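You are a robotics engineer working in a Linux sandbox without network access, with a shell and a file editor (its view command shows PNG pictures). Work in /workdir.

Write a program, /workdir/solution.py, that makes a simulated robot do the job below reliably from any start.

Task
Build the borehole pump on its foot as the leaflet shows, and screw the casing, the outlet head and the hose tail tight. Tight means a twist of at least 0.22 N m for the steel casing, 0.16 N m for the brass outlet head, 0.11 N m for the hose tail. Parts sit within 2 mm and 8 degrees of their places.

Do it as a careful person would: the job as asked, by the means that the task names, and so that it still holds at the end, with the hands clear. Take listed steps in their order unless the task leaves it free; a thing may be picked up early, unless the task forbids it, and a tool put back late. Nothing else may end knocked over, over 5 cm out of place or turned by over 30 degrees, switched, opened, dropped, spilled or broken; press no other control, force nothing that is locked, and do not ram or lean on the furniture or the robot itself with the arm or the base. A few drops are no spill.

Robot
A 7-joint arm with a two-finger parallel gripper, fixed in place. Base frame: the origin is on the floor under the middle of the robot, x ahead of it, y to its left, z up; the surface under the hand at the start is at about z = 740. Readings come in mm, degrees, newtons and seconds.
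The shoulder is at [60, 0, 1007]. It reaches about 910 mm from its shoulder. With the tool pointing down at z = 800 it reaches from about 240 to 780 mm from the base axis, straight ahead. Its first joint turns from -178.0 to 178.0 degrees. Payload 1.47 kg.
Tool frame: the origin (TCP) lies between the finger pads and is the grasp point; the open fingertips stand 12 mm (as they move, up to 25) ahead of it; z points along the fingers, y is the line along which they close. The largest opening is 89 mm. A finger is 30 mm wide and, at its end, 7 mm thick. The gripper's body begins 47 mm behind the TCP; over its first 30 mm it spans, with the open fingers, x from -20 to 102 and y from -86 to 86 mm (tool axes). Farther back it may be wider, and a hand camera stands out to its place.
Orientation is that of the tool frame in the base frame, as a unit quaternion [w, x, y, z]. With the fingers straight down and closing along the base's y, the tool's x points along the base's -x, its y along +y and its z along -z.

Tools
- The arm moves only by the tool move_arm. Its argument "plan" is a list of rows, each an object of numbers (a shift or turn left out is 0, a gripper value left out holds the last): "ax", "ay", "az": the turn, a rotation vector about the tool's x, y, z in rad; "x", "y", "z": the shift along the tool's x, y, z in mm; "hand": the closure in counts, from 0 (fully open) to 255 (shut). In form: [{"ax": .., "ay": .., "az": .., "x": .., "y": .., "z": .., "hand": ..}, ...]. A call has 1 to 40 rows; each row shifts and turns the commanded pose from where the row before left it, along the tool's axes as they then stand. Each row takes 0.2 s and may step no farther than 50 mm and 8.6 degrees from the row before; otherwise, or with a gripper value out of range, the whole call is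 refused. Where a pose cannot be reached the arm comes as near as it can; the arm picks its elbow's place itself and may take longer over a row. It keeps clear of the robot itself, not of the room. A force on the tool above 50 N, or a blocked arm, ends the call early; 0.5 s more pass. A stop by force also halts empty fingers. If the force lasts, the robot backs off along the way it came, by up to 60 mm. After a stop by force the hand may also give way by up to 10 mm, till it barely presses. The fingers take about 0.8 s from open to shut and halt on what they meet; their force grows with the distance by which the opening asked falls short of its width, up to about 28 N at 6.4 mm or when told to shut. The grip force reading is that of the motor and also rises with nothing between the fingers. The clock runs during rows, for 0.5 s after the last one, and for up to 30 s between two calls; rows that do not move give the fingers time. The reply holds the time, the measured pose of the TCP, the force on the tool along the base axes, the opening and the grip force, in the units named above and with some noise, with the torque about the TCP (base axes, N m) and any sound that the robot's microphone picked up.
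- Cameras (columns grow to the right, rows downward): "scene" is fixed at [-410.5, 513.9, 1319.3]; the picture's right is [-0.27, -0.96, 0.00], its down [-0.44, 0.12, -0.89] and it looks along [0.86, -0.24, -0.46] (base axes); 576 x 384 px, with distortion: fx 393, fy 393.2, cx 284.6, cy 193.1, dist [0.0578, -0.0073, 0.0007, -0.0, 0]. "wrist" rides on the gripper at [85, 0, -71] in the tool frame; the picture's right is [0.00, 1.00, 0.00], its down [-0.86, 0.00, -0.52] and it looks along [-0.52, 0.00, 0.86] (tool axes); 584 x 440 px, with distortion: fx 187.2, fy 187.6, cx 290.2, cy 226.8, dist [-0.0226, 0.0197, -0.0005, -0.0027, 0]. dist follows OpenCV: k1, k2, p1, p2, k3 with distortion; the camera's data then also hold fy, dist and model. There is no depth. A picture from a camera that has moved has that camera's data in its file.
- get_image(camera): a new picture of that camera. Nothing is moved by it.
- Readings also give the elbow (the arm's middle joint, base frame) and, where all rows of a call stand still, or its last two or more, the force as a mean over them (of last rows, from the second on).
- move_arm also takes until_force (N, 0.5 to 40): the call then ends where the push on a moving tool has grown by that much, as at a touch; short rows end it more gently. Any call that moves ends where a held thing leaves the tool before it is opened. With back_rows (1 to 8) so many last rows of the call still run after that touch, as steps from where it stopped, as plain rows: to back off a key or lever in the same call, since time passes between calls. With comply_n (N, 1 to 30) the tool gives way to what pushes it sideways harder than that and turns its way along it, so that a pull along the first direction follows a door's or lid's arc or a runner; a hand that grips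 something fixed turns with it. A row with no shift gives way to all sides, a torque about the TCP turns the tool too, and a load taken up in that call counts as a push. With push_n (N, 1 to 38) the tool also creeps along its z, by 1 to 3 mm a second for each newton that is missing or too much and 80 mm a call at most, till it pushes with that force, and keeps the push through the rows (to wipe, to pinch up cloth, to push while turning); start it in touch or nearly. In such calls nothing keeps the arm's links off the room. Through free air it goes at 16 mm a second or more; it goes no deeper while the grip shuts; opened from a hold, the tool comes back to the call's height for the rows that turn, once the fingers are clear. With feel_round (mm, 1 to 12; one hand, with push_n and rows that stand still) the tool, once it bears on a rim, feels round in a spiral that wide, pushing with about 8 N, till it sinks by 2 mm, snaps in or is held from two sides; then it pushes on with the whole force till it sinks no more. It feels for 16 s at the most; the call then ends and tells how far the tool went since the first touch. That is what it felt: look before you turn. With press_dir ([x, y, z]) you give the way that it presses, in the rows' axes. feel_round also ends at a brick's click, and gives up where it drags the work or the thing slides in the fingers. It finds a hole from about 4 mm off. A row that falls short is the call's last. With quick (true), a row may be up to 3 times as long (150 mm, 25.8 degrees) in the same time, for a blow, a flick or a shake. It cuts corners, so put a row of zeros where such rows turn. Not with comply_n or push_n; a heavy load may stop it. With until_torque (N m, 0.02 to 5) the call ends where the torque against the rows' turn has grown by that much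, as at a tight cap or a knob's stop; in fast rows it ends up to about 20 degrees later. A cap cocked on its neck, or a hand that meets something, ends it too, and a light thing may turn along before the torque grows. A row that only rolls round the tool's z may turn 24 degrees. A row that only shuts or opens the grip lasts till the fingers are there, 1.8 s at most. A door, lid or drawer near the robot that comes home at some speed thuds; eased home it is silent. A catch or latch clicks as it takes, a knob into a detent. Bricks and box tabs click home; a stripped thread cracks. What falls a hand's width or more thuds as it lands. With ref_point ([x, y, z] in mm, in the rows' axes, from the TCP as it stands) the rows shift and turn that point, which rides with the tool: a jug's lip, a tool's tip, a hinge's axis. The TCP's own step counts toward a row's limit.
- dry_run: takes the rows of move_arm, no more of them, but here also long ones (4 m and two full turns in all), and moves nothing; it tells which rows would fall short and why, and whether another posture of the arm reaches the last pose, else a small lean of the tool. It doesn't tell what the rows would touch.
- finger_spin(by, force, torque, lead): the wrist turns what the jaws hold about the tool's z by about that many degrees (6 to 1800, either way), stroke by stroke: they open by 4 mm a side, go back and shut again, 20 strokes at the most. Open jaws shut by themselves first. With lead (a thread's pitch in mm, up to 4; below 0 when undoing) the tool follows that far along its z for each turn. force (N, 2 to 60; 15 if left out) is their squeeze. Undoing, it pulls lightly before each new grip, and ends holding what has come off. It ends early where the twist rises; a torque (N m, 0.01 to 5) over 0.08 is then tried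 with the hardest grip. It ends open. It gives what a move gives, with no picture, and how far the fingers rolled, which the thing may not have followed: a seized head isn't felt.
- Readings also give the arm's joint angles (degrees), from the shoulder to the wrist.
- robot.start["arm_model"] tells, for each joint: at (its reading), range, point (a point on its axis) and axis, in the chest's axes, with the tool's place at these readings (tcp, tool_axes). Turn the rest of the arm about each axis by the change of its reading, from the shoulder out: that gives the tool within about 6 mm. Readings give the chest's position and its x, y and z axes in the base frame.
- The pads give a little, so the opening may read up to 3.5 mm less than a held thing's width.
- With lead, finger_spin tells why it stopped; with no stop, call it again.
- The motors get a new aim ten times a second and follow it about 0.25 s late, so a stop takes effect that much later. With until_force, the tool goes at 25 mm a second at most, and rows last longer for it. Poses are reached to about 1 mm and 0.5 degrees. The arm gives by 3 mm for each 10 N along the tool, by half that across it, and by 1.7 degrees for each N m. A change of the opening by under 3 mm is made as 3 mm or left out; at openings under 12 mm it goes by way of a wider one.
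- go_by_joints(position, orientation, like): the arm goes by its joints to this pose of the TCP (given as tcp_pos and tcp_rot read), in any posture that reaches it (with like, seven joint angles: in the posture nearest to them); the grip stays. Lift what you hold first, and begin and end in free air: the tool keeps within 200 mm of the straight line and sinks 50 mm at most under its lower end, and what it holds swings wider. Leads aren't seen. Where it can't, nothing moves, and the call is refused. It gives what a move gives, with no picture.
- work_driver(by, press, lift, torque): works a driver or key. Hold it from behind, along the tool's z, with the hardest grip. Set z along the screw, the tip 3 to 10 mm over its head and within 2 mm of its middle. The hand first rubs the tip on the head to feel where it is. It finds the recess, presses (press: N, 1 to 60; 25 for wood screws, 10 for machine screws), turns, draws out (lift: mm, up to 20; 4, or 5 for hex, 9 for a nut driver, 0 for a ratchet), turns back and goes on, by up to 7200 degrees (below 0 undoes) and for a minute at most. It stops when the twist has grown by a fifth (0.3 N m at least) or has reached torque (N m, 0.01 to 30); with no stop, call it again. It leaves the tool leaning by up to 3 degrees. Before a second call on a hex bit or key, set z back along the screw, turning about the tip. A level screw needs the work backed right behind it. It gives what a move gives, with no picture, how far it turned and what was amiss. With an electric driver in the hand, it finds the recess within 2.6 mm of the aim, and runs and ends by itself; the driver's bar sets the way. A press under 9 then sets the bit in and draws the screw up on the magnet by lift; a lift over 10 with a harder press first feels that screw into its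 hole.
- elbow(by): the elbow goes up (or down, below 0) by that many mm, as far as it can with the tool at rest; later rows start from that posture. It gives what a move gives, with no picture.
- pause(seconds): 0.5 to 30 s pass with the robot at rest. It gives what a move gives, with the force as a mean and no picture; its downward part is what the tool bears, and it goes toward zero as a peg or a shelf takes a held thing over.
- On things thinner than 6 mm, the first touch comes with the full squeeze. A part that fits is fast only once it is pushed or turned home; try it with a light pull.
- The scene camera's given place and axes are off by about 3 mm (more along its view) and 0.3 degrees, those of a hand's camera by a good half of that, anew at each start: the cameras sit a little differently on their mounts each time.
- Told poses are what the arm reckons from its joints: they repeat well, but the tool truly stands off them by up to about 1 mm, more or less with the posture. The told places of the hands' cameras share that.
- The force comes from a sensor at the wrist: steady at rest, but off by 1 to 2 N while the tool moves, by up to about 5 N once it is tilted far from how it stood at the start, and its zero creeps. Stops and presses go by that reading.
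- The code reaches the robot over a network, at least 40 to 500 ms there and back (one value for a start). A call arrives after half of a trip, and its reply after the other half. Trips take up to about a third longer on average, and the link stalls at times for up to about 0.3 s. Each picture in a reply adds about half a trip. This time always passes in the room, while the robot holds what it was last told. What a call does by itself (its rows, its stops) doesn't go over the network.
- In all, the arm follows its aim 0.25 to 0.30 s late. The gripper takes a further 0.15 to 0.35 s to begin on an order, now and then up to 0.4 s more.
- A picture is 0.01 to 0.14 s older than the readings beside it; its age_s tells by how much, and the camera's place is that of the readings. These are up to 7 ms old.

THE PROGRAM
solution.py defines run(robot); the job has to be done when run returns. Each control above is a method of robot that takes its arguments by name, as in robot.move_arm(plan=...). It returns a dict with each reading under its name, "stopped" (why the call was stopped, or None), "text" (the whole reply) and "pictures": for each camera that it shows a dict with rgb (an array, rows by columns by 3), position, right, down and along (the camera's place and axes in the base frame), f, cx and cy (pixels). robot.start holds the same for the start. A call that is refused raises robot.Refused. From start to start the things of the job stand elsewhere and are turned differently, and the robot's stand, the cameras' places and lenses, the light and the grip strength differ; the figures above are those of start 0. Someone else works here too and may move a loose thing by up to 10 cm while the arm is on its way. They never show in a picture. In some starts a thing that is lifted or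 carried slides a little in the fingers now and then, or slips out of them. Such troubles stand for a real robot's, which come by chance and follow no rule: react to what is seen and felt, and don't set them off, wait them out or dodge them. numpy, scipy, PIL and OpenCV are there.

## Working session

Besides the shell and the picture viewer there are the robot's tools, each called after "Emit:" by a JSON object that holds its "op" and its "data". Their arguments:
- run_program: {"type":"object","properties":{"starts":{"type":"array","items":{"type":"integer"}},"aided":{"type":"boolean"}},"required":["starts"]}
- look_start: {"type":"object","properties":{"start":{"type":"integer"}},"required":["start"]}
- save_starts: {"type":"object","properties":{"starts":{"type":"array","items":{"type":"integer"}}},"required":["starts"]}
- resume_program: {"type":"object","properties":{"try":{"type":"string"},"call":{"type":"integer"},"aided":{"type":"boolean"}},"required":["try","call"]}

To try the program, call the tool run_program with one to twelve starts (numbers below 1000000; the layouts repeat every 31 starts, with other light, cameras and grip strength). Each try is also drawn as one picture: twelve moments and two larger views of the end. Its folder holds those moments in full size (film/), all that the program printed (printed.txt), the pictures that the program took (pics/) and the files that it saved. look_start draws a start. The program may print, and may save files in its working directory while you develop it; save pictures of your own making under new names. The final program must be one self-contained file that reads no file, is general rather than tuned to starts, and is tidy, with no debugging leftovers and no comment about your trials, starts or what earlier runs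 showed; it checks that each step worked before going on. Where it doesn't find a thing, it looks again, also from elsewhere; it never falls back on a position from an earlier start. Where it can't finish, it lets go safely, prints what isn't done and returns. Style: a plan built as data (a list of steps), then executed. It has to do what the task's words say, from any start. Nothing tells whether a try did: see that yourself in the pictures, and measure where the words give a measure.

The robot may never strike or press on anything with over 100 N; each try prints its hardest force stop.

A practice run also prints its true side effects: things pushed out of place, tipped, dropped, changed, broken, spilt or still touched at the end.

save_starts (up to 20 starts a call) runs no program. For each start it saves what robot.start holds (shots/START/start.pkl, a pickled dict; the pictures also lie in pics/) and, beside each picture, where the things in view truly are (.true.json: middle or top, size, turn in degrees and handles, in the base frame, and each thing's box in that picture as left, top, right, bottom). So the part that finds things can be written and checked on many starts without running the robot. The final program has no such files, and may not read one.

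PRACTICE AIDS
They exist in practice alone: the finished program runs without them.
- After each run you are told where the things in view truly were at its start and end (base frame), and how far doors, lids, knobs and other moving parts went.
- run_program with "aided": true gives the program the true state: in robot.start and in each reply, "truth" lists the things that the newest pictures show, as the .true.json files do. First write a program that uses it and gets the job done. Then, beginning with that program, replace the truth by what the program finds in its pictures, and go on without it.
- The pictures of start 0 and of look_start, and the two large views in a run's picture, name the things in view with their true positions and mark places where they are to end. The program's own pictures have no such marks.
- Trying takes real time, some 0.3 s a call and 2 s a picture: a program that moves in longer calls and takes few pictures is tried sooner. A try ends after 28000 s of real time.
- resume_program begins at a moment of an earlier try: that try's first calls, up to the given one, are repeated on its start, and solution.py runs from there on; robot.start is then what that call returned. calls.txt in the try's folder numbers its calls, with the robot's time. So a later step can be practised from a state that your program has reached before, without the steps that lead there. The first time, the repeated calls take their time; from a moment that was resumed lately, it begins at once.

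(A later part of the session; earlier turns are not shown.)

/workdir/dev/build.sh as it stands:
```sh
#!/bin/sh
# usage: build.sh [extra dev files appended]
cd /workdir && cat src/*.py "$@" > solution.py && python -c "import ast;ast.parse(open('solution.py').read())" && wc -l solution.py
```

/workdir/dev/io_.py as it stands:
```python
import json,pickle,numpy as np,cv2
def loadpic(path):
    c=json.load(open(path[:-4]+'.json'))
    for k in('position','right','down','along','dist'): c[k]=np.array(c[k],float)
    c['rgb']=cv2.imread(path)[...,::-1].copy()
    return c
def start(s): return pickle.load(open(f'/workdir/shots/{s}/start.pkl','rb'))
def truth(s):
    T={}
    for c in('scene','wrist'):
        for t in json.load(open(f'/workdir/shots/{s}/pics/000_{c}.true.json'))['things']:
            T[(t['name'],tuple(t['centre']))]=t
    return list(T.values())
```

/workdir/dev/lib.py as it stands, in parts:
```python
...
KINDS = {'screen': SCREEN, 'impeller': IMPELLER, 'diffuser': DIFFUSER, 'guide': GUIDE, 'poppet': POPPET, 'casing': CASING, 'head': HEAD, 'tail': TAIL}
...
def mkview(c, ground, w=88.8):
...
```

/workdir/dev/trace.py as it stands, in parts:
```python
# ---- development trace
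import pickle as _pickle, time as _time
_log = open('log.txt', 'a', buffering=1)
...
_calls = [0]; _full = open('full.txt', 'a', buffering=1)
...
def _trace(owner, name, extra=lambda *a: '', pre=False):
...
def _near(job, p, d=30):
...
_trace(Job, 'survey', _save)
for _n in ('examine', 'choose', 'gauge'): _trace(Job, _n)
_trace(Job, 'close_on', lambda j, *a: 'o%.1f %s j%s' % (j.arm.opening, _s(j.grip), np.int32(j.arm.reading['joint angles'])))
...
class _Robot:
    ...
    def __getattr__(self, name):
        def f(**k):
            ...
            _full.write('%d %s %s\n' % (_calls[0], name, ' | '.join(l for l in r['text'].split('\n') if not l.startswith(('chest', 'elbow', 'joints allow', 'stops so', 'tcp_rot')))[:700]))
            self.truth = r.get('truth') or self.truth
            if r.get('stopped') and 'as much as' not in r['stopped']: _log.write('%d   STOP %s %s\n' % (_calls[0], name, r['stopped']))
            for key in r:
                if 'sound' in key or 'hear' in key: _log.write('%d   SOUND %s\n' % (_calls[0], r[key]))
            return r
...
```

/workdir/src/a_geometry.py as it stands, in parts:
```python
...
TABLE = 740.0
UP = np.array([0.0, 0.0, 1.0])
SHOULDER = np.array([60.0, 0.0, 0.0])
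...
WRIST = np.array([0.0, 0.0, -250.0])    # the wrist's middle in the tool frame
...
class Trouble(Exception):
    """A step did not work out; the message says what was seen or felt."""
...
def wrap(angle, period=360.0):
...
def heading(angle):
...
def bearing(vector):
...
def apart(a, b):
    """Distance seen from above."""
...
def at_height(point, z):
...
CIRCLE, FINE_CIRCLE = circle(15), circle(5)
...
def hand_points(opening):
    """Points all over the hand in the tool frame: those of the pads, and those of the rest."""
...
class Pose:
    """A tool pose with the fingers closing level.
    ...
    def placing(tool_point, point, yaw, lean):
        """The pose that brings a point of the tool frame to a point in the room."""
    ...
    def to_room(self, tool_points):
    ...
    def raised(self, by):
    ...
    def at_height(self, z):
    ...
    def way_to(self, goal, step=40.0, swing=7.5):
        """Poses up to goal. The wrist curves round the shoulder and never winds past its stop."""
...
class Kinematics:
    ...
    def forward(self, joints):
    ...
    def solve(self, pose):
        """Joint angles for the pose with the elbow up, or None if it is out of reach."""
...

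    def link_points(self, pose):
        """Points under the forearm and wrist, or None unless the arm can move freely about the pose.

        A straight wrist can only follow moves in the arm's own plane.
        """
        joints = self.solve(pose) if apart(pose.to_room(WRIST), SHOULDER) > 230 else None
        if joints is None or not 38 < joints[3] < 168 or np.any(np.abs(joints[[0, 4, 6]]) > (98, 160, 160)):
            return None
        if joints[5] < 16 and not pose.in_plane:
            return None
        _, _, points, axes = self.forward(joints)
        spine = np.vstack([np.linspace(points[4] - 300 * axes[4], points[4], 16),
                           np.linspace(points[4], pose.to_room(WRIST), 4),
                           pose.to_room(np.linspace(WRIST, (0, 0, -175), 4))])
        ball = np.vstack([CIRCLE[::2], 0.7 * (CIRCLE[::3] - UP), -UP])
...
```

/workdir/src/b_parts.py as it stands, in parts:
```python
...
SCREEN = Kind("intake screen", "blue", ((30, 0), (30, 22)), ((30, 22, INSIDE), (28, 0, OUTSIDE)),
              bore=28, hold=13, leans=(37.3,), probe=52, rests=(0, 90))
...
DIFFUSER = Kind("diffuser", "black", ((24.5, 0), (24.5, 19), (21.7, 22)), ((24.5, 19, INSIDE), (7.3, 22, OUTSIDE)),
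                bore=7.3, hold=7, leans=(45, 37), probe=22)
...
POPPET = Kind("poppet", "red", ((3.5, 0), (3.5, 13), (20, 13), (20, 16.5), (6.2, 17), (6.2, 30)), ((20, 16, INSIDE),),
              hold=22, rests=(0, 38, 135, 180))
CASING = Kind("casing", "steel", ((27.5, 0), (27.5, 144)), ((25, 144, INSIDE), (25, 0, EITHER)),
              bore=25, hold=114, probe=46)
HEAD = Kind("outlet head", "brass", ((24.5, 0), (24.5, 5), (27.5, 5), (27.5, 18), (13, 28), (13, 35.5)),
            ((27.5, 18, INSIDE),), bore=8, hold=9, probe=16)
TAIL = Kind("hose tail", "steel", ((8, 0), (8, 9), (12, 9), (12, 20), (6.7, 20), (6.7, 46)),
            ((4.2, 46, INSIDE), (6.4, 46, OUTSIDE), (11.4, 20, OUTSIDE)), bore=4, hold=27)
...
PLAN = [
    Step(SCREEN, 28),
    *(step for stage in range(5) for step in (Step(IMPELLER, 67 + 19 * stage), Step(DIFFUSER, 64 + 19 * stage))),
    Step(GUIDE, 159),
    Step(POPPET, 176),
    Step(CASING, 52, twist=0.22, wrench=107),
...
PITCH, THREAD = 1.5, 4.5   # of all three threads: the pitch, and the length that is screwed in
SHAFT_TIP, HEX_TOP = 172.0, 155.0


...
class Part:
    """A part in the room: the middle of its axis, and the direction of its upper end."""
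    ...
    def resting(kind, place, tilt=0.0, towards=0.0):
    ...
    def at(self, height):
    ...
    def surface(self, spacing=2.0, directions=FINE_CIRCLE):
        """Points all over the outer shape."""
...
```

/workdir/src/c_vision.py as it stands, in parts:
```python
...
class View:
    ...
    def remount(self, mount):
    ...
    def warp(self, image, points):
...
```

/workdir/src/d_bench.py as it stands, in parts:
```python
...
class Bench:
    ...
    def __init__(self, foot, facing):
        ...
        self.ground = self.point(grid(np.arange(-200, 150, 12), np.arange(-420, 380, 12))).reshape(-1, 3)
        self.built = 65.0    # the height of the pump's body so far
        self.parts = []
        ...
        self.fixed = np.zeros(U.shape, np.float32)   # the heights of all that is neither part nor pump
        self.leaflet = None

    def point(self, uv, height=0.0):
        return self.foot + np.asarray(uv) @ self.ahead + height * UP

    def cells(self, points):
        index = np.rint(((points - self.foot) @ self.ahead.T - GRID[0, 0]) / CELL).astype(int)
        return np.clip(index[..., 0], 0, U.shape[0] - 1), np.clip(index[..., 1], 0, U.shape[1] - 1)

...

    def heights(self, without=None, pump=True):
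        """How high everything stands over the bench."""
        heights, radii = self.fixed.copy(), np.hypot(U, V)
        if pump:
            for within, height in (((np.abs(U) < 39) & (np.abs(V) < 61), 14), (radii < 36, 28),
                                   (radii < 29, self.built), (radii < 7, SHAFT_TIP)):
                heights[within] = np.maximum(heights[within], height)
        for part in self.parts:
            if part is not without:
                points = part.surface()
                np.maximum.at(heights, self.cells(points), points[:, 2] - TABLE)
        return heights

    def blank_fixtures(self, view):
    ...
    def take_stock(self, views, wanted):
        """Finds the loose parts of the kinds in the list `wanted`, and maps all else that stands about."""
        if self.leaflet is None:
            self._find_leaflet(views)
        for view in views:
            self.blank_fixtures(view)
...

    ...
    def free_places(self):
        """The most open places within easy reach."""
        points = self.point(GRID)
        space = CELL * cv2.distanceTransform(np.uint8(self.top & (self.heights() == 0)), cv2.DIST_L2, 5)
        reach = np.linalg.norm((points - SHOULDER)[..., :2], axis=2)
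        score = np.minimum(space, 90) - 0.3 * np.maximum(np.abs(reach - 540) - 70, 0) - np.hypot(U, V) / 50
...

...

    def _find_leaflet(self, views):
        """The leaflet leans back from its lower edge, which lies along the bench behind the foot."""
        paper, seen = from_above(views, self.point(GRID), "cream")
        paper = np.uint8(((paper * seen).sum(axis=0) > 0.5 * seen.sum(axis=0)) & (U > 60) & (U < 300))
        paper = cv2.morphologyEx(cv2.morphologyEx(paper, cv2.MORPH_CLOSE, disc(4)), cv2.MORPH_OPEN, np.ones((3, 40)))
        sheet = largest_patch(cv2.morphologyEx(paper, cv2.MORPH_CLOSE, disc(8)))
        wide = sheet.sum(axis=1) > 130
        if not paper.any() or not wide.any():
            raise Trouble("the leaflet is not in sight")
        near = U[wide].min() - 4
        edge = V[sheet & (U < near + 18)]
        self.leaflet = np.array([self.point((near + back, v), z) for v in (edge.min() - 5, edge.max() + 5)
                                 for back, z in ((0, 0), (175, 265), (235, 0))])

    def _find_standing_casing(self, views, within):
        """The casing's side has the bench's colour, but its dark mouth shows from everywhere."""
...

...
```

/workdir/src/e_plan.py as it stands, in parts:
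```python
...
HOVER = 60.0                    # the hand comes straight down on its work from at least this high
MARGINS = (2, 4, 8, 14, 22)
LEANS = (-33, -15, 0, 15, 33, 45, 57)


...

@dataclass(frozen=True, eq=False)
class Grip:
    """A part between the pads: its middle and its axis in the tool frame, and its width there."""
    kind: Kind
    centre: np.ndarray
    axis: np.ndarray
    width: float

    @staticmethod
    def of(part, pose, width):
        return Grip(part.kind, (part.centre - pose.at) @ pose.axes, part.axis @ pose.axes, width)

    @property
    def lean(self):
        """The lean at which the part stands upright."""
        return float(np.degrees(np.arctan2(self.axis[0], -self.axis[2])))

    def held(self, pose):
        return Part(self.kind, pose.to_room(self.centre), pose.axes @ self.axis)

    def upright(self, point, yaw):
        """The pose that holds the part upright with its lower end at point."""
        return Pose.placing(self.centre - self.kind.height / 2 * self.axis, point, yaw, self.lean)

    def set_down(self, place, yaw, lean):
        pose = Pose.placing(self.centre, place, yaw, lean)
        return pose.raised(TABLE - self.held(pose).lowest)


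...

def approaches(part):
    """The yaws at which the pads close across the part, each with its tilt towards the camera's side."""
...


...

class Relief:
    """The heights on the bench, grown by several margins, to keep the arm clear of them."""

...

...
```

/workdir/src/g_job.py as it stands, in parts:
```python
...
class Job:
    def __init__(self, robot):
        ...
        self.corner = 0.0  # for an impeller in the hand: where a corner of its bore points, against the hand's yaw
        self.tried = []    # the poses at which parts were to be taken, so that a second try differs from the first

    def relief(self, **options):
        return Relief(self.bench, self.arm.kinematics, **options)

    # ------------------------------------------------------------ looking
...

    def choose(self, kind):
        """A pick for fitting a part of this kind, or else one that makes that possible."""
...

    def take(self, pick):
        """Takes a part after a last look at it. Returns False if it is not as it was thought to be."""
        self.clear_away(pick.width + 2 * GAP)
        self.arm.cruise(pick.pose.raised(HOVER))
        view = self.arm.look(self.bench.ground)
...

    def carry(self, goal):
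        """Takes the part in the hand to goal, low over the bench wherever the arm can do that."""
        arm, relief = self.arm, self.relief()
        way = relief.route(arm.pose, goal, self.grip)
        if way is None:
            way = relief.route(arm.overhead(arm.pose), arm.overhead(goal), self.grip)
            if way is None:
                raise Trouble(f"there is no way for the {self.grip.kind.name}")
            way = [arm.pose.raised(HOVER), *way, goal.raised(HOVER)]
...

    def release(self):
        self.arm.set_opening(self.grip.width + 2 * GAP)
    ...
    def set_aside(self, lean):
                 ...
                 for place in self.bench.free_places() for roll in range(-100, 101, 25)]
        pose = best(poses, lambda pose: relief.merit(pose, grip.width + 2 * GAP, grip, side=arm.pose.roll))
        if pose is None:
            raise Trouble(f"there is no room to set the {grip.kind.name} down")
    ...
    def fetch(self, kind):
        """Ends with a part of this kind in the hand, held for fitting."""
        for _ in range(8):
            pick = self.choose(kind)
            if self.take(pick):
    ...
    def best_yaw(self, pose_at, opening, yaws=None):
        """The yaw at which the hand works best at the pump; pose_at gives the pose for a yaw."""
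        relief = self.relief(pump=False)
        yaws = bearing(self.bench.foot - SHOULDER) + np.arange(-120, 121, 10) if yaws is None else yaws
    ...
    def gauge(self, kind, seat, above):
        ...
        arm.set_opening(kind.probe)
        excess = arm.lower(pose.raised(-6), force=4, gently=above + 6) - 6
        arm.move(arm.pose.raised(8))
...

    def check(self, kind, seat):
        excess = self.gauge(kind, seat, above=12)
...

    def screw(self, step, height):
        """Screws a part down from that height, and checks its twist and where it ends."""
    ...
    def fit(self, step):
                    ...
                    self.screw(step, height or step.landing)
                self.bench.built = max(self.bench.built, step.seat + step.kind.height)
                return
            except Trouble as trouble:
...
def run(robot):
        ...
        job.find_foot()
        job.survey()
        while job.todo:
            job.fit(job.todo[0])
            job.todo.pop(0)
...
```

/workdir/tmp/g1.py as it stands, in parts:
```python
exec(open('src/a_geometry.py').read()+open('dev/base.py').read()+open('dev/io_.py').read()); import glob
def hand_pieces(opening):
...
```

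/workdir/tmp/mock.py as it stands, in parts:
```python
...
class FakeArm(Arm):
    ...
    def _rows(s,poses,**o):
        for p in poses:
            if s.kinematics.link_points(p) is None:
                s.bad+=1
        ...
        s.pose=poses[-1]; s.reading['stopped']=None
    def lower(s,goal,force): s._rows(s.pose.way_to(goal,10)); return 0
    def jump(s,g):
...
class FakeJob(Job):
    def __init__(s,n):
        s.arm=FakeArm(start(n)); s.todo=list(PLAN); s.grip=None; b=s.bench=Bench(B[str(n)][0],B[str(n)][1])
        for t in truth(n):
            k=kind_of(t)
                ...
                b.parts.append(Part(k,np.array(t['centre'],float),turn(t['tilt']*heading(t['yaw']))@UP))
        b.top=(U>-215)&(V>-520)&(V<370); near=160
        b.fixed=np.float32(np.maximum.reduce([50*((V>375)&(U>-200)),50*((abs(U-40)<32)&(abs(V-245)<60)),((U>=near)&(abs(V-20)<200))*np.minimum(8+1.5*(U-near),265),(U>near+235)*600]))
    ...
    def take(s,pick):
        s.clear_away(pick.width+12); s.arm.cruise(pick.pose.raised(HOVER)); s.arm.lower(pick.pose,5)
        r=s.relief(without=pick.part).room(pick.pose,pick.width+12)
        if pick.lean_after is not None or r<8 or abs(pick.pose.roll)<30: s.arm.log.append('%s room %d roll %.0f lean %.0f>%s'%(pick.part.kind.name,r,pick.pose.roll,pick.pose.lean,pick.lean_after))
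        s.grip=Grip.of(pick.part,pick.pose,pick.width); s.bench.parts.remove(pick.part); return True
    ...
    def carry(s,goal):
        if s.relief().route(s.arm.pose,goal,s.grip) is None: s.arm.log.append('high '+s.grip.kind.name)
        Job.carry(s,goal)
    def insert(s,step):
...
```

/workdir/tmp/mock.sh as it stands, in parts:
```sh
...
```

```bash
cd /workdir && cp -r src tmp/src_ctx3 && python - <<'E'
import re
def sub(f,a,b,n=1):
    s=open(f).read(); assert s.count(a)>=1,(f,a); open(f,'w').write(s.replace(a,b) if n==0 else s.replace(a,b,n))
f='src/a_geometry.py'
sub(f,'''    def link_points(self, pose):
        """Points under the forearm and wrist, or None unless the arm can move freely about the pose.

        A straight wrist can only follow moves in the arm's own plane.
        """
        joints = self.solve(pose) if apart(pose.to_room(WRIST), SHOULDER) > 230 else None
        if joints is None or not 38 < joints[3] < 168 or np.any(np.abs(joints[[0, 4, 6]]) > (98, 160, 160)):
            return None
        if joints[5] < 16 and not pose.in_plane:
            return None
        _, _, points, axes = self.forward(joints)
        spine = np.vstack([np.linspace(points[4] - 300 * axes[4], points[4], 16),
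                           np.linspace(points[4], pose.to_room(WRIST), 4),
''','''    def link_points(self, pose, slack=0):
        """Points under the forearm and wrist, or None unless the arm can move freely about the pose.

        slack lets the joints go that much nearer to their limits. A straight wrist can only follow
        moves in the arm's own plane.
        """
        joints = self.solve(pose) if apart(pose.to_room(WRIST), SHOULDER) > 230 - slack else None
        if joints is None or np.any(np.abs(joints - (0, 0, 0, 103, 0, 0, 0))[[0, 3, 4, 6]] > np.add((98, 65, 160, 160), slack)):
            return None
        if joints[5] < 16 - slack and not pose.in_plane:
            return None
        _, _, points, axes = self.forward(joints)
        bow = points[4] - 45 * axes[5]
        spine = np.vstack([np.linspace(points[4] - 300 * axes[4], points[4], 16), np.linspace(bow - 100 * axes[4], bow, 5),
                           np.linspace(points[4], pose.to_room(WRIST), 4),
''')
f='src/b_parts.py'
sub(f,"bore=8, hold=9, probe=16)","bore=8, hold=9, probe=16, rests=(0, 90, 132, 180))")
sub(f,"SHAFT_TIP, HEX_TOP = 172.0, 155.0","SHAFT_TIP, HEX_TOP = 172.0, 155.0\nFOOT_TOP, FULL_HEIGHT = 67.0, 226.0   # the height of the pump's body before the first step and before the last")
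f='src/d_bench.py'
sub(f,"self.built = 65.0    #","self.built = FOOT_TOP   #")
sub(f,'''    def heights(self, without=None, pump=True):
        """How high everything stands over the bench."""
        heights, radii = self.fixed.copy(), np.hypot(U, V)
        if pump:
            for within, height in (((np.abs(U) < 39) & (np.abs(V) < 61), 14), (radii < 36, 28),
                                   (radii < 29, self.built), (radii < 7, SHAFT_TIP)):
                heights[within] = np.maximum(heights[within], height)
        for part in self.parts:
            if part is not without:
                points = part.surface()
                np.maximum.at(heights, self.cells(points), points[:, 2] - TABLE)
        return heights
''','''    def heights(self, parts, built):
        """How high everything stands over the bench, with these loose parts and the pump built that high (0: left out)."""
        heights, radii = self.fixed.copy(), np.hypot(U, V)
        for within, height in (((np.abs(U) < 39) & (np.abs(V) < 61), 7), (np.hypot(U, np.abs(V) - 50) < 10, 14),
                               (radii < 36, 28), (radii < 29, built), (radii < 7, SHAFT_TIP)) if built else ():
            heights[within] = np.maximum(heights[within], height)
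        for part in parts:
            points = part.surface()
            np.maximum.at(heights, self.cells(points), points[:, 2] - TABLE)
        return heights
''')
sub(f,'''        if self.leaflet is None:
            self._find_leaflet(views)
''','''        if self.leaflet is None:
            self._find_leaflet(self._plain(views)[0])
''')
sub(f,"np.uint8(self.top & (self.heights() == 0))","np.uint8(self.top & (self.heights(self.parts, self.built) == 0))")
s=open(f).read(); a=s.index("    def _find_leaflet"); b=s.index("    def _find_standing_casing")
s=s[:a]+'''    def _find_leaflet(self, plain):
        """The leaflet leans back from its lower edge, and hides a wide strip of the bench behind the foot."""
        right, left = np.where(plain & (V < 0), V, -np.inf).max(axis=1), np.where(plain & (V > 0), V, np.inf).min(axis=1)
        rows = np.flatnonzero((U[:, 0] > 70) & (left - right > 300) & (left - right < 600))[:40]
        if len(rows) < 20:
            raise Trouble("the leaflet is not in sight")
        self.leaflet = np.array([self.point((U[rows[0], 0] - 3 + back, v), z)
                                 for v in (np.median(right[rows]), np.median(left[rows]))
                                 for back, z in ((0, 0), (175, 265), (235, 0))])

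'''+s[b:]
open(f,'w').write(s)
E
cat > tmp/v2.py <<'E'
exec(open('dev/lib.py').read())
def load_bench(run,i=0):
    d=pickle.load(open(sorted(glob.glob(f'runs/{run}/bench*.pkl'),key=lambda f:int(f.split('bench')[-1][:-4]))[i],'rb'))
    b=Bench(d['foot'],d['facing']); b.top=np.unpackbits(d['top'])[:U.size].reshape(U.shape)>0; b.fixed=np.float32(d['fixed']); b.leaflet=d['leaflet']
    b.parts=[Part([k for k in KINDS.values() if k.name==n][0],c,a) for n,c,a in d['parts']]; b.mount=d['mount']
    return b
if __name__=='__main__':
  for run in sys.argv[1:]:
    b=load_bench(run); fs=sorted(glob.glob(f'runs/{run}/pics/*wrist.png'))[1:]
    VV=[mkview(loadpic(f),b.ground).remount(b.mount) for f in fs[3:10]]
    b._find_leaflet(b._plain(VV)[0]); print(run,((b.leaflet-b.foot)@b.ahead.T)[[0,3]].ravel(), [int(v.position[2]) for v in VV])
E
python tmp/v2.py 028_start{1,2,6,8,15,18} 027_start0
```

```text
028_start1 [ 181. -212.  181.  212.] [1199, 1199, 1199, 1199, 1199, 1199, 1199]
028_start2 [ 171. -212.  171.  210.] [1200, 1199, 1200, 1199, 1199, 1199, 1200]
028_start6 [ 189. -212.  189.  212.] [1202, 1202, 1202, 1201, 1201, 1202, 1201]
028_start8 [ 171. -212.  171.  212.] [1196, 1196, 1196, 1196, 1196, 1196, 1197]
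028_start15 [ 161. -222.  161.  200.] [1202, 1201, 1201, 1201, 1201, 1201, 1201]
028_start18 [ 171. -212.  171.  210.] [1203, 1203, 1203, 1203, 1203, 1203, 1203]Traceback (most recent call last):
  File "/workdir/tmp/v2.py", line 11, in <module>
    b._find_leaflet(b._plain(VV)[0]); print(run,((b.leaflet-b.foot)@b.ahead.T)[[0,3]].ravel(), [int(v.position[2]) for v in VV])
    ~~~~~~~~~~~~~~~^^^^^^^^^^^^^^^^^
  File "/workdir/src/d_bench.py", line 130, in _find_leaflet
    raise Trouble("the leaflet is not in sight")
Trouble: the leaflet is not in sight
```

```bash
cd /workdir && cat > tmp/q.py <<'E'
__name__='x'; exec(open('tmp/v2.py').read())
o=[]
for run in ('028_start1','028_start6','028_start15','027_start0'):
    b=load_bench(run); fs=sorted(glob.glob(f'runs/{run}/pics/*wrist.png'))[1:]
    VV=[mkview(loadpic(f),b.ground).remount(b.mount) for f in fs[:14]]; print([int(v.position[2]) for v in VV]); VV=[v for v in VV if abs(v.position[2]-1200)<8][:7]
    plain=b._plain(VV)[0]; be,seen=from_above(VV,b.point(GRID),'bench'); pa,_=from_above(VV,b.point(GRID),'cream')
    rgb=VV[1].warp(loadpic(fs[4])['rgb'],b.point(GRID))[...,::-1]
    im=np.dstack([plain*255,(be*seen).sum(0)/(seen.sum(0)+.01)*255,(pa*seen).sum(0)/(seen.sum(0)+.01)*255]).astype(np.uint8)
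    o.append(np.hstack([x[::-1,::-1][60:220,200:500] for x in (im,rgb)]))
cv2.imwrite('tmp/a.png',cv2.resize(np.vstack(o),None,fx=1.6,fy=1.6))
E
python tmp/q.py
```

```text
[1139, 1038, 1038, 1199, 1199, 1199, 1199, 1199, 1199, 1199, 948, 948, 1015, 948]
[1141, 1041, 1041, 1202, 1202, 1202, 1201, 1201, 1202, 1201, 951, 951, 951, 959]
[1141, 1041, 1041, 1202, 1201, 1201, 1201, 1201, 1201, 1201, 958, 951, 1017, 1020]
[1138, 1038, 1038, 1198, 1198, 1198, 1198, 1198, 1198, 1198, 948, 948, 948, 1040]
```

View /workdir/tmp/a.png

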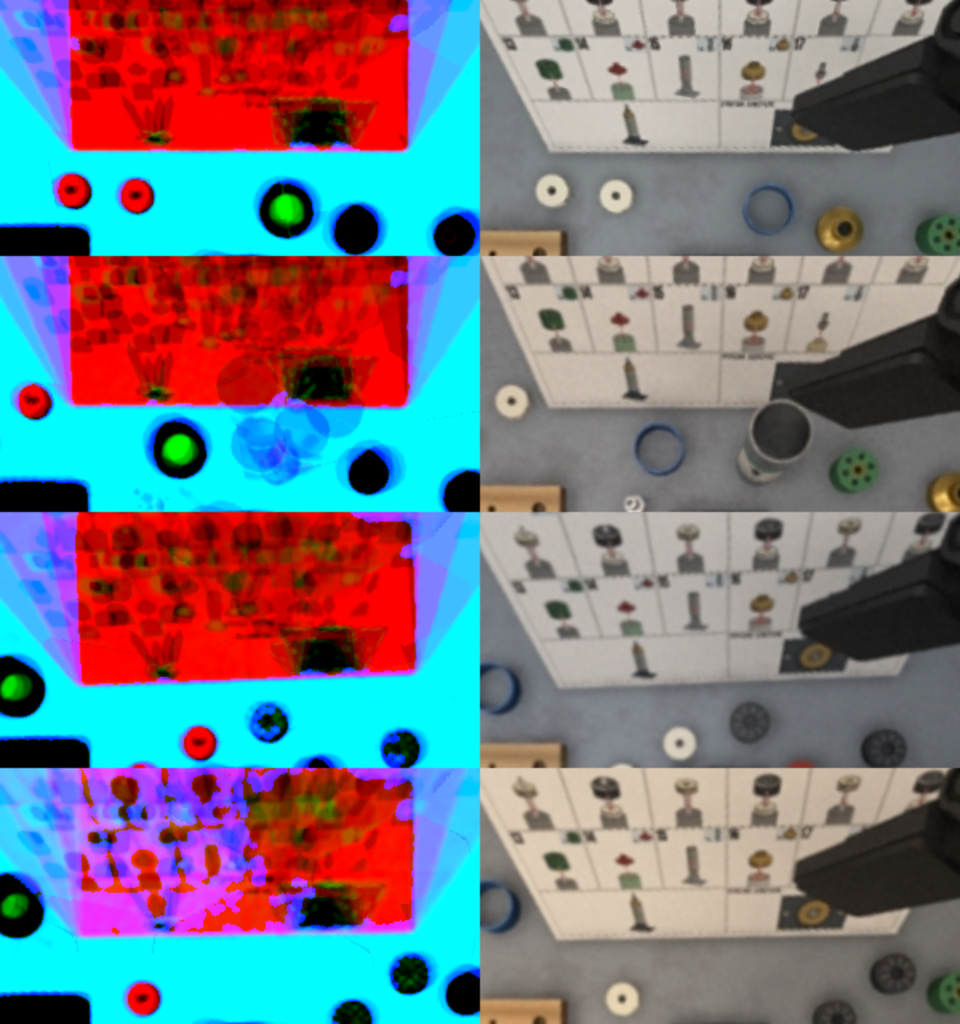

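```bash
cd /workdir && python - <<'E'
def sub(f,a,b,n=1):
    s=open(f).read(); assert s.count(a)>=1,(f,a); open(f,'w').write(s.replace(a,b) if n==0 else s.replace(a,b,n))
f='src/d_bench.py'
sub(f,"self._find_leaflet(self._plain(views)[0])","self._find_leaflet(views)")
s=open(f).read(); a=s.index("    def _find_leaflet"); b=s.index("    def _find_standing_casing")
s=s[:a]+'''    def _find_leaflet(self, views):
        """The leaflet leans back from its lower edge, and hides a wide strip of the bench behind the foot."""
        bench, seen = from_above(views, self.point(GRID), "bench")
        hidden = np.uint8(((bench * seen).sum(axis=0) < 0.3 * seen.sum(axis=0)) & (U > 70) & (U < 260) & (np.abs(V) < 330))
        sheet = cv2.morphologyEx(cv2.morphologyEx(hidden, cv2.MORPH_CLOSE, disc(4)), cv2.MORPH_OPEN, np.ones((3, 70)))
        rows = np.flatnonzero(sheet.any(axis=1))[:25]
        if len(rows) < 25:
            raise Trouble("the leaflet is not in sight")
        sides = np.median([V[row, sheet[row] > 0][[0, -1]] for row in rows], axis=0)
        self.leaflet = np.array([self.point((U[rows[0], 0] - 4 + back, v), z) for v in sides
                                 for back, z in ((0, 0), (175, 265), (235, 0))])

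'''+s[b:]
open(f,'w').write(s)
sub('tmp/v2.py',"b._find_leaflet(b._plain(VV)[0])","b._find_leaflet(VV)")

f='src/e_plan.py'
s=open(f).read()
a=s.index("@dataclass(frozen=True, eq=False)\nclass Pick"); b=s.index("def approaches")
s=s[:a]+'''@dataclass(frozen=True, eq=False)
class Pick:
    """A way to take a part. With lean_after it is only taken to be set down at that lean in the open."""
    part: Part
    pose: Pose
    width: float
    lean_after: float = None
    gain: float = 0.0    # how much the grip is worth apart from the room round it
    gap: float = GAP

    @property
    def opening(self):
        return self.width + 2 * self.gap

    @property
    def grip(self):
        return Grip.of(self.part, self.pose, self.width)

    def narrowed(self):
        return replace(self, gap=GAP / 2, gain=self.gain - 6)

    def merit(self, relief, tried=()):
        merit = relief.merit(self.pose, self.opening)
        repeats = sum(apart(pose.at, self.pose.at) < 15 and abs(wrap(pose.yaw - self.pose.yaw)) < 25 for pose in tried)
        return merit if merit is None else merit + self.gain - 6 * repeats


'''+s[b:]
a=s.index("class Relief"); 
s=s[:a]+'''def tight_picks(part):
    return [pick.narrowed() for pick in fitting_picks(part) + moving_picks(part)]


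def eased(pose, lean):
    """The pose at another lean, with the wrist drawn into the middle of its reach."""
    wrist = pose.to_room(WRIST) - SHOULDER
    wrist = SHOULDER + np.clip(np.hypot(*wrist[:2]), 400, 480) * heading(bearing(wrist))
    return Pose.placing(WRIST, wrist, pose.yaw, lean).at_height(pose.at[2])


class Relief:
    """The heights on the bench, grown by several margins, to keep the arm clear of them."""

    def __init__(self, bench, kinematics, parts, built):
        self.cells, self.kinematics = bench.cells, kinematics
        heights = bench.heights(parts, built)
        grown = {margin: cv2.dilate(heights, disc(margin)) for margin in MARGINS}
        self.levels = {margin: TABLE + level + margin * (level > 0) for margin, level in grown.items()}

    def _points(self, pose, opening, grip, slack=0):
        links = self.kinematics.link_points(pose, slack)
        if links is None:
            return None
        pads, hand = hand_points(round(opening))
        load = [grip.held(pose).surface(8, CIRCLE) + UP] if grip else []
        return np.vstack([pose.to_room(pads), pose.to_room(hand) - 3 * UP, links - 8 * UP, *load])

    def room(self, pose, opening, grip=None):
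        """The margin by which the arm clears everything at pose and straight above it; 0 if it does not."""
        points = self._points(pose, opening, grip)
        if points is None:
            return 0
        cells = self.cells(points)
        room = max((margin for margin, level in self.levels.items() if (points[:, 2] > level[cells]).all()), default=0)
        return room if room and self.kinematics.link_points(pose.raised(HOVER)) is not None else 0

    def merit(self, pose, opening, grip=None, side=0.0):
        """How good a pose is to work at, or None: mostly its room, then a wrist well bent to the given side."""
        room = self.room(pose, opening, grip)
        return min(room, 14) - abs(abs(pose.roll) - 70) / 20 - 5 * (side * pose.roll < 0) if room else None

    def lifted(self, pose, opening, grip=None, margin=MARGINS[-1]):
        """The pose raised till all is clear by the margin, or None if the arm cannot be there."""
        for _ in range(6):
            points = self._points(pose, opening, grip, SLACK)
            if points is None:
                return None
            lack = (np.maximum(self.levels[margin][self.cells(points)], TABLE + 15) - points[:, 2]).max()
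            if lack < 1:
                return pose
            pose = pose.raised(lack)
        return None

    def route(self, start, goal, grip):
        """A low way for a held part from over start to over goal, or None. It is as direct and roomy as may be."""
        detours = ([], [eased(start, start.lean), eased(goal, goal.lean)], [eased(start, 0), eased(goal, 0)])
        ways = (self._way([start, *detour, goal], grip, margin) for margin in (22, 8, 4) for detour in detours)
        return next((way for way in ways if way), None)

    def _way(self, stations, grip, margin):
        low = min(station.at[2] for station in stations)
        level = [station.at_height(low + 20) for station in stations]
        way = []
        for pose in [stations[0].at_height(max(stations[0].at[2], low + 20)),
                     *(pose for a, b in zip(level, level[1:]) for pose in a.way_to(b, margin + 3))]:
            way.append(self.lifted(pose, grip.width, grip, margin))
            if way[-1] is None:
                return None
        heights = ndimage.maximum_filter1d([pose.at[2] for pose in way], 3)
        heights = np.minimum(np.maximum.accumulate(heights), np.maximum.accumulate(heights[::-1])[::-1])
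        way = [pose.at_height(z) for pose, z in zip(way, heights)]
        return way if all(self.kinematics.link_points(pose, SLACK) is not None for pose in way) else None


def best(options, merit, works=lambda option: True):
    """The option with the highest merit among those that work, or None."""
    rated = [(rating, option) for option in options if (rating := merit(option)) is not None]
    return next((option for _, option in sorted(rated, key=lambda pair: -pair[0])[:25] if works(option)), None)
'''
s=s.replace("MARGINS = (2, 4, 8, 14, 22)\n","MARGINS = (2, 4, 8, 14, 22)\nSLACK = 6.0                     # in passing, the joints may go this much nearer to their limits than at work\n")
open(f,'w').write(s)

f='src/g_job.py'
sub(f,'''    def relief(self, **options):
        return Relief(self.bench, self.arm.kinematics, **options)
''','''    def relief(self, parts=None, built=None):
        bench = self.bench
        return Relief(bench, self.arm.kinematics, bench.parts if parts is None else parts,
                      bench.built if built is None else built)
''')
s=open(f).read(); a=s.index("    def choose"); b=s.index("    def take(self")
s=s[:a]+'''    def best_pick(self, parts, picks):
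        """The best of the picks for these parts that also has a way out into the open, or None."""
        reliefs = {part: self.relief([other for other in self.bench.parts if other is not part]) for part in parts}
        return best([pick for part in parts for pick in picks(part)],
                    lambda pick: pick.merit(reliefs[pick.part], self.tried),
                    lambda pick: reliefs[pick.part].route(pick.pose, eased(pick.pose, 0), pick.grip))

    def boxed_in(self):
        """The parts that the hand could no longer get at beside the finished pump."""
        later = self.relief([], FULL_HEIGHT)
        return [part for part in self.bench.parts if apart(part.centre, self.bench.foot) < 160
                and not any(later.room(pick.pose, pick.opening) >= 4 for pick in moving_picks(part))]

    def in_the_way(self, part):
        """The loose parts that spoil the best grip which there would be without them."""
        bare = self.relief([])
        pick = best(fitting_picks(part) + moving_picks(part) + tight_picks(part), lambda pick: pick.merit(bare, self.tried))
        return [other for other in self.bench.parts
                if pick and other is not part and self.relief([other]).room(pick.pose, pick.opening) < bare.room(pick.pose, pick.opening)]

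    def choose(self, kind):
        """A pick for fitting a part of this kind, or else one that makes that possible."""
        bench, wanted = self.bench, self.bench.of_kind(kind)
        if not wanted:
            raise Trouble(f"no {kind.name} is in sight")
        free = [part for part in wanted if not bench.burdens(part)]
        burdens = [other for part in wanted for other in bench.burdens(part)]
        boxed_in = self.boxed_in()
        pick = (self.best_pick([part for part in boxed_in if part in free], fitting_picks)
                or self.best_pick(boxed_in, moving_picks) or self.best_pick(free, fitting_picks)
                or self.best_pick(free, moving_picks) or self.best_pick(burdens, moving_picks)
                or self.best_pick([other for part in wanted for other in self.in_the_way(part)], moving_picks)
                or self.best_pick(wanted + burdens, tight_picks))
        if pick is None:
            raise Trouble(f"the hand cannot get at the {kind.name}")
        self.tried.append(pick.pose)
        return pick

'''+s[b:]
s=s.replace("self.clear_away(pick.width + 2 * GAP)\n        self.arm.cruise(pick.pose.raised(HOVER))","self.clear_away(pick.opening)\n        self.arm.cruise(pick.pose.raised(HOVER))")
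a=s.index("    def carry"); b=s.index("    def release")
s=s[:a]+'''    def carry(self, goal):
        """Takes the part in the hand to goal, low over the bench."""
        way = self.relief().route(self.arm.pose, goal, self.grip)
        if way is None:
            raise Trouble(f"there is no way for the {self.grip.kind.name}")
        self.arm.move(*way, goal)

'''+s[b:]
s=s.replace('''        pose = best(poses, lambda pose: relief.merit(pose, grip.width + 2 * GAP, grip, side=arm.pose.roll))
''','''        pose = best(poses, lambda pose: relief.merit(pose, grip.width + 2 * GAP, grip, side=arm.pose.roll),
                    lambda pose: relief.route(arm.pose, pose.raised(20), grip))
''')
s=s.replace("relief = self.relief(pump=False)","relief = self.relief(built=0)")
s=s.replace("for _ in range(8):\n            pick","for _ in range(12):\n            pick")
open(f,'w').write(s)
E
python tmp/v2.py 028_start{1,2,6,8,15,18} 027_start0 | cut -c1-50
python - <<'E'
s=open('/workdir/tmp/mock.py').read()
a=s.index("        b.top=(U>-215)"); b=s.index("    def take")
s=s[:a]+'''        r=load_bench('028_start18'); b.top=r.top; b.fixed=r.fixed; s.tried=[]
        for p in b.parts: b.fixed[np.linalg.norm(b.point(GRID)-at_height(p.centre,TABLE),axis=2)<p.kind.radius+3]=0
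        if real: s.bench=load_bench(real)
'''+s[b:]
s=s.replace("exec(open('dev/lib.py').read())","_n=__name__; __name__='x'; exec(open('tmp/v2.py').read()); __name__=_n")
s=s.replace("def __init__(s,n):\n","def __init__(s,n):\n        real=(sorted(glob.glob(f'runs/0[2-9]?_start{n}/bench*.pkl'))+[''])[0][5:].split('/')[0]\n")
s=s.replace("link_points(p) is None","link_points(p,SLACK) is None").replace("def lower(s,goal,force):","def lower(s,goal,force,gently=0):")
s=s.replace("s.clear_away(pick.width+12)","s.clear_away(pick.opening)").replace("r=s.relief(without=pick.part).room(pick.pose,pick.width+12)","r=s.relief([p for p in s.bench.parts if p is not pick.part]).room(pick.pose,pick.opening)")
s=s.replace("'%s room %d roll %.0f lean %.0f>%s'%(pick.part.kind.name,r,","'%s%s room %d roll %.0f lean %.0f>%s'%(pick.part.kind.name.split()[-1][:4],'!'*(pick.gap<GAP),r,").replace("r<8 or abs(pick.pose.roll)<30","r<4")
s=s.replace("        if s.relief().route(s.arm.pose,goal,s.grip) is None: s.arm.log.append('high '+s.grip.kind.name)\n","")
s=s.replace("    def screw(s","    def gauge(s,kind,seat,above): return Job.gauge(s,DIFFUSER if kind is SCREEN else kind,seat,above)\n    def screw(s")
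open('/workdir/tmp/mock.py','w').write(s)
E
time sh tmp/mock.sh
```

```text
028_start1 [ 168. -208.  168.  216.] [1199, 1199, 
028_start2 [ 170. -208.  170.  216.] [1200, 1199, 
028_start6 [ 168. -210.  168.  216.] [1202, 1202, 
028_start8 [ 168. -210.  168.  218.] [1196, 1196, 
028_start15 [ 144. -218.  144.  208.] [1202, 1201,
028_start18 [ 168. -208.  168.  216.] [1203, 1203,
027_start0 [ 152. -214.  152.  196.] [1198, 1198, 
0 16 9s 
Trouble with the diffuser: the diffuser could not be made ready
2 16 63s uneasy impeller 2; diff room 2 roll -84 lean 45>None; impe room 8 roll -22 lean 15>15.0; casi room 22 roll -66 lean 15>15.0; casi room 22 roll 66 lean 15>15.0; head room 22 roll -70 lean 33>33.0; casi room 22 roll -97 lean 15>15.0; casi room 22 roll -96 lean 15>15.0; casi room 22 roll 96 lean 15>15.0; casi room 22 roll -34 lean 15>15.0; casi room 22 roll 34 lean 15>15.0; casi room 22 roll -125 lean 15>15.0; 
4 16 11s 
6 16 15s impe room 14 roll 54 lean 15>15.0
8 16 14s diff room 2 roll 95 lean 45>45.0; impe room 2 roll 73 lean 45>None
10 16 12s impe room 8 roll -22 lean 15>15.0
12 16 12s 
14 16 13s impe room 14 roll 11 lean 15>15.0
16 16 9s 
18 16 16s impe room 4 roll 30 lean 0>0.0; impe room 2 roll 97 lean 45>None; casi room 22 roll -66 lean 15>15.0; tail room 14 roll 80 lean -33>57.0
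20 16 11s popp room 8 roll -62 lean 0>56.743550441251216
Trouble with the impeller: the hand cannot get at the impeller
22 16 15s FAIL impeller
24 16 15s impe room 14 roll 70 lean 0>0.0; casi room 8 roll 26 lean 57>57.0
26 16 12s 
28 16 12s popp room 8 roll 70 lean 0>0.0
30 16 14s 
1 16 8s tail room 2 roll -65 lean 45>None
3 16 10s 
5 16 11s 
7 16 12s 
9 16 13s impe room 14 roll 140 lean 0>0.0
11 16 12s 
Trouble with the intake screen: the hand cannot get at the intake screen
13 16 14s FAIL intake screen
15 16 14s impe room 14 roll 0 lean 0>0.0
17 16 15s casi room 22 roll 0 lean 57>57.0
19 16 12s 
21 16 11s 
23 16 13s impe room 14 roll 50 lean 0>0.0; impe room 4 roll 56 lean 57>57.0
25 16 10s 
27 16 13s impe room 14 roll -43 lean 15>15.0; diff room 2 roll 42 lean 57>57.0
29 16 12s 
real	4m17.683s
user	7m3.428s
sys	0m14.872s
```

```bash
cd /workdir && sed -i 's/sides = np.median(\[V\[row, sheet\[row\] > 0\]\[\[0, -1\]\] for row in rows\], axis=0)/sides = np.median([V[row, sheet[row] > 0][[0, -1]] for row in rows], axis=0) + (-3, 3)/' src/d_bench.py && grep "choose(diffuser)" runs/028_start2/log.txt | cut -c1-130; cat > tmp/q.py <<'E'
__name__='x'; exec(open('tmp/mock.py').read())
j=FakeJob(2); b=j.bench; d=max(b.of_kind(DIFFUSER),key=lambda p:p.centre[0]); print(d.centre, j.arm.kinematics.points[0])
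bare=j.relief([]); K=j.arm.kinematics
for p in fitting_picks(d)+moving_picks(d):
    r=bare.room(p.pose,p.opening); J=K.solve(p.pose)
    if J is not None and J[3]>33: print(r,'lean %.0f roll %.0f'%(p.pose.lean,p.pose.roll),p.lean_after,np.int32(J), r and bool(bare.route(p.pose,eased(p.pose,0),p.grip)))
E
python tmp/q.py
```

```text
100   choose(diffuser) -> diffuser[543.7 167.5 751. ] t0/0 P[540.7 159.7 770.9] y69 l45.0 r70 >None 
202   choose(diffuser) -> diffuser[693.6 138.3 751. ] t0/0 P[689.8 130.9 770.9] y62 l45.0 r65 >None 
237   choose(diffuser) -> diffuser[780.9 335.  751. ] t0/0 P[778.8 327.  770.9] y75 l45.0 r62 >None 
272   choose(diffuser) -> diffuser[637.9 462.3 751. ] t0/0 P[640.5 454.4 770.9] y109 l45.0 r84 >None 
375   choose(diffuser) -> head[796.4 180.7 757.8] t0/0 P[794.5 182.7 768.6] y-46 l33.0 r-70 >33.0 
400   choose(diffuser) -> diffuser[893.5 248.3 751. ] t0/0 P[883.1 245.2 767.3] y17 l57.0 r0 >57.0 
425   choose(diffuser) -> diffuser[650.9 148.9 751. ] t0/0 P[647.2 141.4 770.9] y64 l45.0 r66 >None 
[894.1 247.7 751. ] [  60.1   -0.1 1007.1]
0 lean 45 roll -13 None [ 16  83   0  33 -22  19  28] 0
0 lean 45 roll 0 None [16 82  0 37  0 15  0] 0
0 lean 45 roll 13 None [ 16  83   0  33  22  19 -28] 0
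0 lean 57 roll -26 57.0 [ 17  82   0  36 -71  17  82] 0
0 lean 57 roll -13 57.0 [ 13  82   0  37 -68   6  72] 0
0 lean 45 roll 0 45.0 [16 83  0 34  0 16  0] 0
22 lean 57 roll 0 57.0 [16 81  0 48  0 -6  0] True
0 lean 57 roll 13 57.0 [ 19  82   0  37  68   6 -72] 0
0 lean 57 roll 26 57.0 [ 16  82   0  36  71  17 -82] 0
```

```bash
cd /workdir && cat > tmp/q.py <<'E'
__name__='x'; exec(open('tmp/mock.py').read())
j=FakeJob(2); b=j.bench
old=Job.in_the_way
def itw(s,part):
    r=old(s,part); print('way',part.centre,[(p.kind.name,p.centre) for p in r]); return r
Job.in_the_way=itw
try:
    for st in PLAN: j.fit(st)
except Trouble as e: print(e)
E
python tmp/q.py | cut -c1-200
```

```text
way [894.1 247.7 751. ] [('casing', array([587.2, 252.8, 812. ])), ('outlet head', array([796.4, 180.7, 757.8]))]
way [894.1 247.7 751. ] [('outlet head', array([796.4, 180.7, 757.8])), ('casing', array([591.5, 225.9, 812. ]))]
way [894.1 247.7 751. ] [('outlet head', array([796.4, 180.7, 757.8])), ('casing', array([591.5, 225.9, 812. ]))]
way [894.1 247.7 751. ] [('outlet head', array([796.4, 180.7, 757.8])), ('casing', array([591.5, 225.9, 812. ]))]
way [894.1 247.7 751. ] [('casing', array([591.5, 225.9, 812. ]))]
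way [894.1 247.7 751. ] [('casing', array([635.3, 201.9, 812. ]))]
way [894.1 247.7 751. ] [('casing', array([635.3, 201.9, 812. ]))]
way [894.1 247.7 751. ] [('casing', array([635.3, 201.9, 812. ]))]
way [894.1 247.7 751. ] [('casing', array([635.3, 201.9, 812. ]))]
way [894.1 247.7 751. ] [('casing', array([635.3, 201.9, 812. ]))]
way [894.1 247.7 751. ] [('casing', array([635.3, 201.9, 812. ]))]
way [894.1 247.7 751. ] [('casing', array([635.3, 201.9, 812. ]))]
Trouble with the diffuser: the diffuser could not be made ready
the diffuser could not be fitted
```

```bash
cd /workdir && python - <<'E'
def sub(f,a,b,n=1):
    s=open(f).read(); assert s.count(a)>=1,(f,a); open(f,'w').write(s.replace(a,b) if n==0 else s.replace(a,b,n))
f='src/g_job.py'
s=open(f).read(); a=s.index("    def in_the_way"); b=s.index("    def choose")
s=s[:a]+'''    def in_the_way(self, parts):
        """The loose parts that spoil the best grip which there would be on one of these without them."""
        bare = self.relief([])
        pick = best([pick for part in parts for pick in fitting_picks(part) + moving_picks(part) + tight_picks(part)],
                    lambda pick: pick.merit(bare, self.tried))
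        if pick is None:
            return []
        self.bench.keep_free = bare.points(pick.pose, pick.opening)
        room = min(bare.room(pick.pose, pick.opening), 8)
        return [other for other in self.bench.parts
                if other is not pick.part and self.relief([other]).room(pick.pose, pick.opening) < room]

'''+s[b:]
s=s.replace("self.best_pick([other for part in wanted for other in self.in_the_way(part)], moving_picks)","self.best_pick(self.in_the_way(free or burdens), moving_picks)")
s=s.replace("                self.bench.built = max(self.bench.built, step.seat + step.kind.height)\n","                self.bench.add_to_pump(step)\n")
open(f,'w').write(s)
f='src/e_plan.py'
sub(f,"def _points(self, pose, opening, grip, slack=0):\n",'def points(self, pose, opening, grip=None, slack=0):\n        """Points all over the hand, its load and the links, or None if the arm cannot be at pose."""\n')
sub(f,"self._points(","self.points(",0)
f='src/d_bench.py'
sub(f,"        self.leaflet = None\n\n","        self.leaflet = None\n        self.keep_free = np.zeros((0, 3))            # points that the arm needs for the step in hand\n\n    def add_to_pump(self, step):\n        self.built = max(self.built, step.seat + step.kind.height)\n        self.keep_free = np.zeros((0, 3))\n\n")
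sub(f,'''        points = self.point(GRID)
        space = CELL * cv2.distanceTransform(np.uint8(self.top & (self.heights(self.parts, self.built) == 0)), cv2.DIST_L2, 5)
''','''        points, free = self.point(GRID), self.top & (self.heights(self.parts, self.built) == 0)
        free[self.cells(self.keep_free[self.keep_free[:, 2] < TABLE + CASING.height + 20])] = False
        space = CELL * cv2.distanceTransform(np.uint8(free), cv2.DIST_L2, 5)
''')
E
python tmp/mock.py 2 18 24 | cut -c1-400; sed -n '/def gauge/,/def set_wrench/p' src/g_job.py | head -5
```

```text
2 16 24s uneasy impeller 2; diff room 2 roll -84 lean 45>None; impe room 8 roll -22 lean 15>15.0; head room 22 roll -70 lean 33>33.0; diff room 8 roll 0 lean 57>57.0; guid room 2 roll 105 lean 45>None
18 16 17s impe room 4 roll 30 lean 0>0.0; impe room 2 roll 97 lean 45>None; casi room 22 roll -66 lean 15>15.0; tail room 14 roll 80 lean -33>57.0
24 16 16s impe room 14 roll 70 lean 0>0.0; casi room 8 roll 26 lean 57>57.0
    def gauge(self, kind, seat, above):
        """How much too high a part with that seat stands, as felt on its top from `above` mm up; -6 if it is not there."""
        arm = self.arm

        def touching(yaw):
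```

```bash
cd /workdir && python - <<'E'
def sub(f,a,b,n=1):
    s=open(f).read(); assert s.count(a)>=1,(f,a); open(f,'w').write(s.replace(a,b) if n==0 else s.replace(a,b,n))
f='src/e_plan.py'
sub(f,"merit = relief.merit(self.pose, self.opening)\n","merit = relief.merit(self.pose, self.opening, least=4 if self.gap == GAP else 2)\n")
sub(f,"def merit(self, pose, opening, grip=None, side=0.0):","def merit(self, pose, opening, grip=None, side=0.0, least=4):")
sub(f," - 5 * (side * pose.roll < 0) if room else None"," - 5 * (side * pose.roll < 0) if room >= least else None")
f='src/g_job.py'
sub(f,"not any(later.room(pick.pose, pick.opening) >= 4 for pick in moving_picks(part))","all(pick.merit(later) is None for pick in moving_picks(part))")
sub(f,"        self.tried = []    #","        self.zero = 0.0    # how much too high everything on the pump feels\n        self.tried = []    #")
sub(f,"excess = arm.lower(pose.raised(-6), force=4, gently=above + 6) - 6","excess = arm.lower(pose.raised(self.zero - 6), force=4, gently=above + 6) - 6")
sub(f,"    def check(self, kind, seat):",'''    def feel_foot(self):
        """Touches the bare foot, whose top is shaped like a diffuser's. Later touches are measured from this one."""
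        zero = self.gauge(DIFFUSER, FOOT_TOP - DIFFUSER.height, above=12)
        if abs(zero) < 4:
            self.zero = zero

    def check(self, kind, seat):''')
sub(f,"        job.survey()\n        while","        job.survey()\n        job.feel_foot()\n        while")
s=open('dev/trace.py').read()
s=s.replace("self.truth = r.get('truth') or self.truth\n","self.truth = r.get('truth') or self.truth\n            if name == 'get_image' and r.get('truth'): _truths.write(_json.dumps([_calls[0], r['opening'] if 'opening' in r else None, [[t['name'], t['centre'], t.get('yaw'), t.get('tilt')] for t in r['truth']]]) + '\\n')\n")
s=s.replace("import pickle as _pickle, time as _time","import pickle as _pickle, time as _time, json as _json\n_truths = open('truth.jsonl', 'a', buffering=1)")
s=s.replace("for _n in ('examine', 'choose', 'gauge'): _trace(Job, _n)","for _n in ('choose', 'gauge'): _trace(Job, _n)\n_trace(Job, 'examine', lambda j, p: _near(j, p.centre, 35))")
open('dev/trace.py','w').write(s)
E
cat > dev/scatter.py <<'E'


# ---- development: drop parts on purpose, then look at each
def _scatter(robot):
    job = Job(robot); job.find_foot(); job.survey(); job.feel_foot(); arm = job.arm
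    rng = np.random.default_rng(int(job.bench.foot[0]))
    count = {}
    for part in sorted(job.bench.parts, key=lambda p: p.kind.height):
        count[part.kind] = count.get(part.kind, 0) + 1
        if count[part.kind] > 3 or part not in job.bench.parts: continue
        pick = job.best_pick([part], fitting_picks)
        if pick is None: continue
        try:
            if not job.take(pick): continue
            place = job.bench.point(((part.centre - job.bench.foot) @ job.bench.ahead.T).clip((-70, -400), (90, 200)))
            if apart(place, job.bench.foot) < 110: place = next(job.bench.free_places())
            lean = rng.uniform(-33, -15)
            goal = job.grip.set_down(place, arm.pose.yaw, lean).raised(15 if part.kind is CASING else rng.uniform(50, 90))
            job.carry(job.relief().lifted(goal, 60, job.grip)); job.release()
            job.bench.parts.append(Part.resting(part.kind, place, 90))
        except (Trouble, AttributeError) as e:
            print(e)
            if job.grip: job.release()
    job.survey()
    for part in list(job.bench.parts):
        if part.stands and part.kind not in (POPPET, TAIL): job.examine(part)
    for part in list(job.bench.parts):
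        job.look_down(part.centre, 175, bearing(part.centre - SHOULDER) + ROLL)
    job.clear_away(89)
_run = _scatter
E
dev/build.sh dev/trace.py dev/scatter.py
```

```text
1630 solution.py
```

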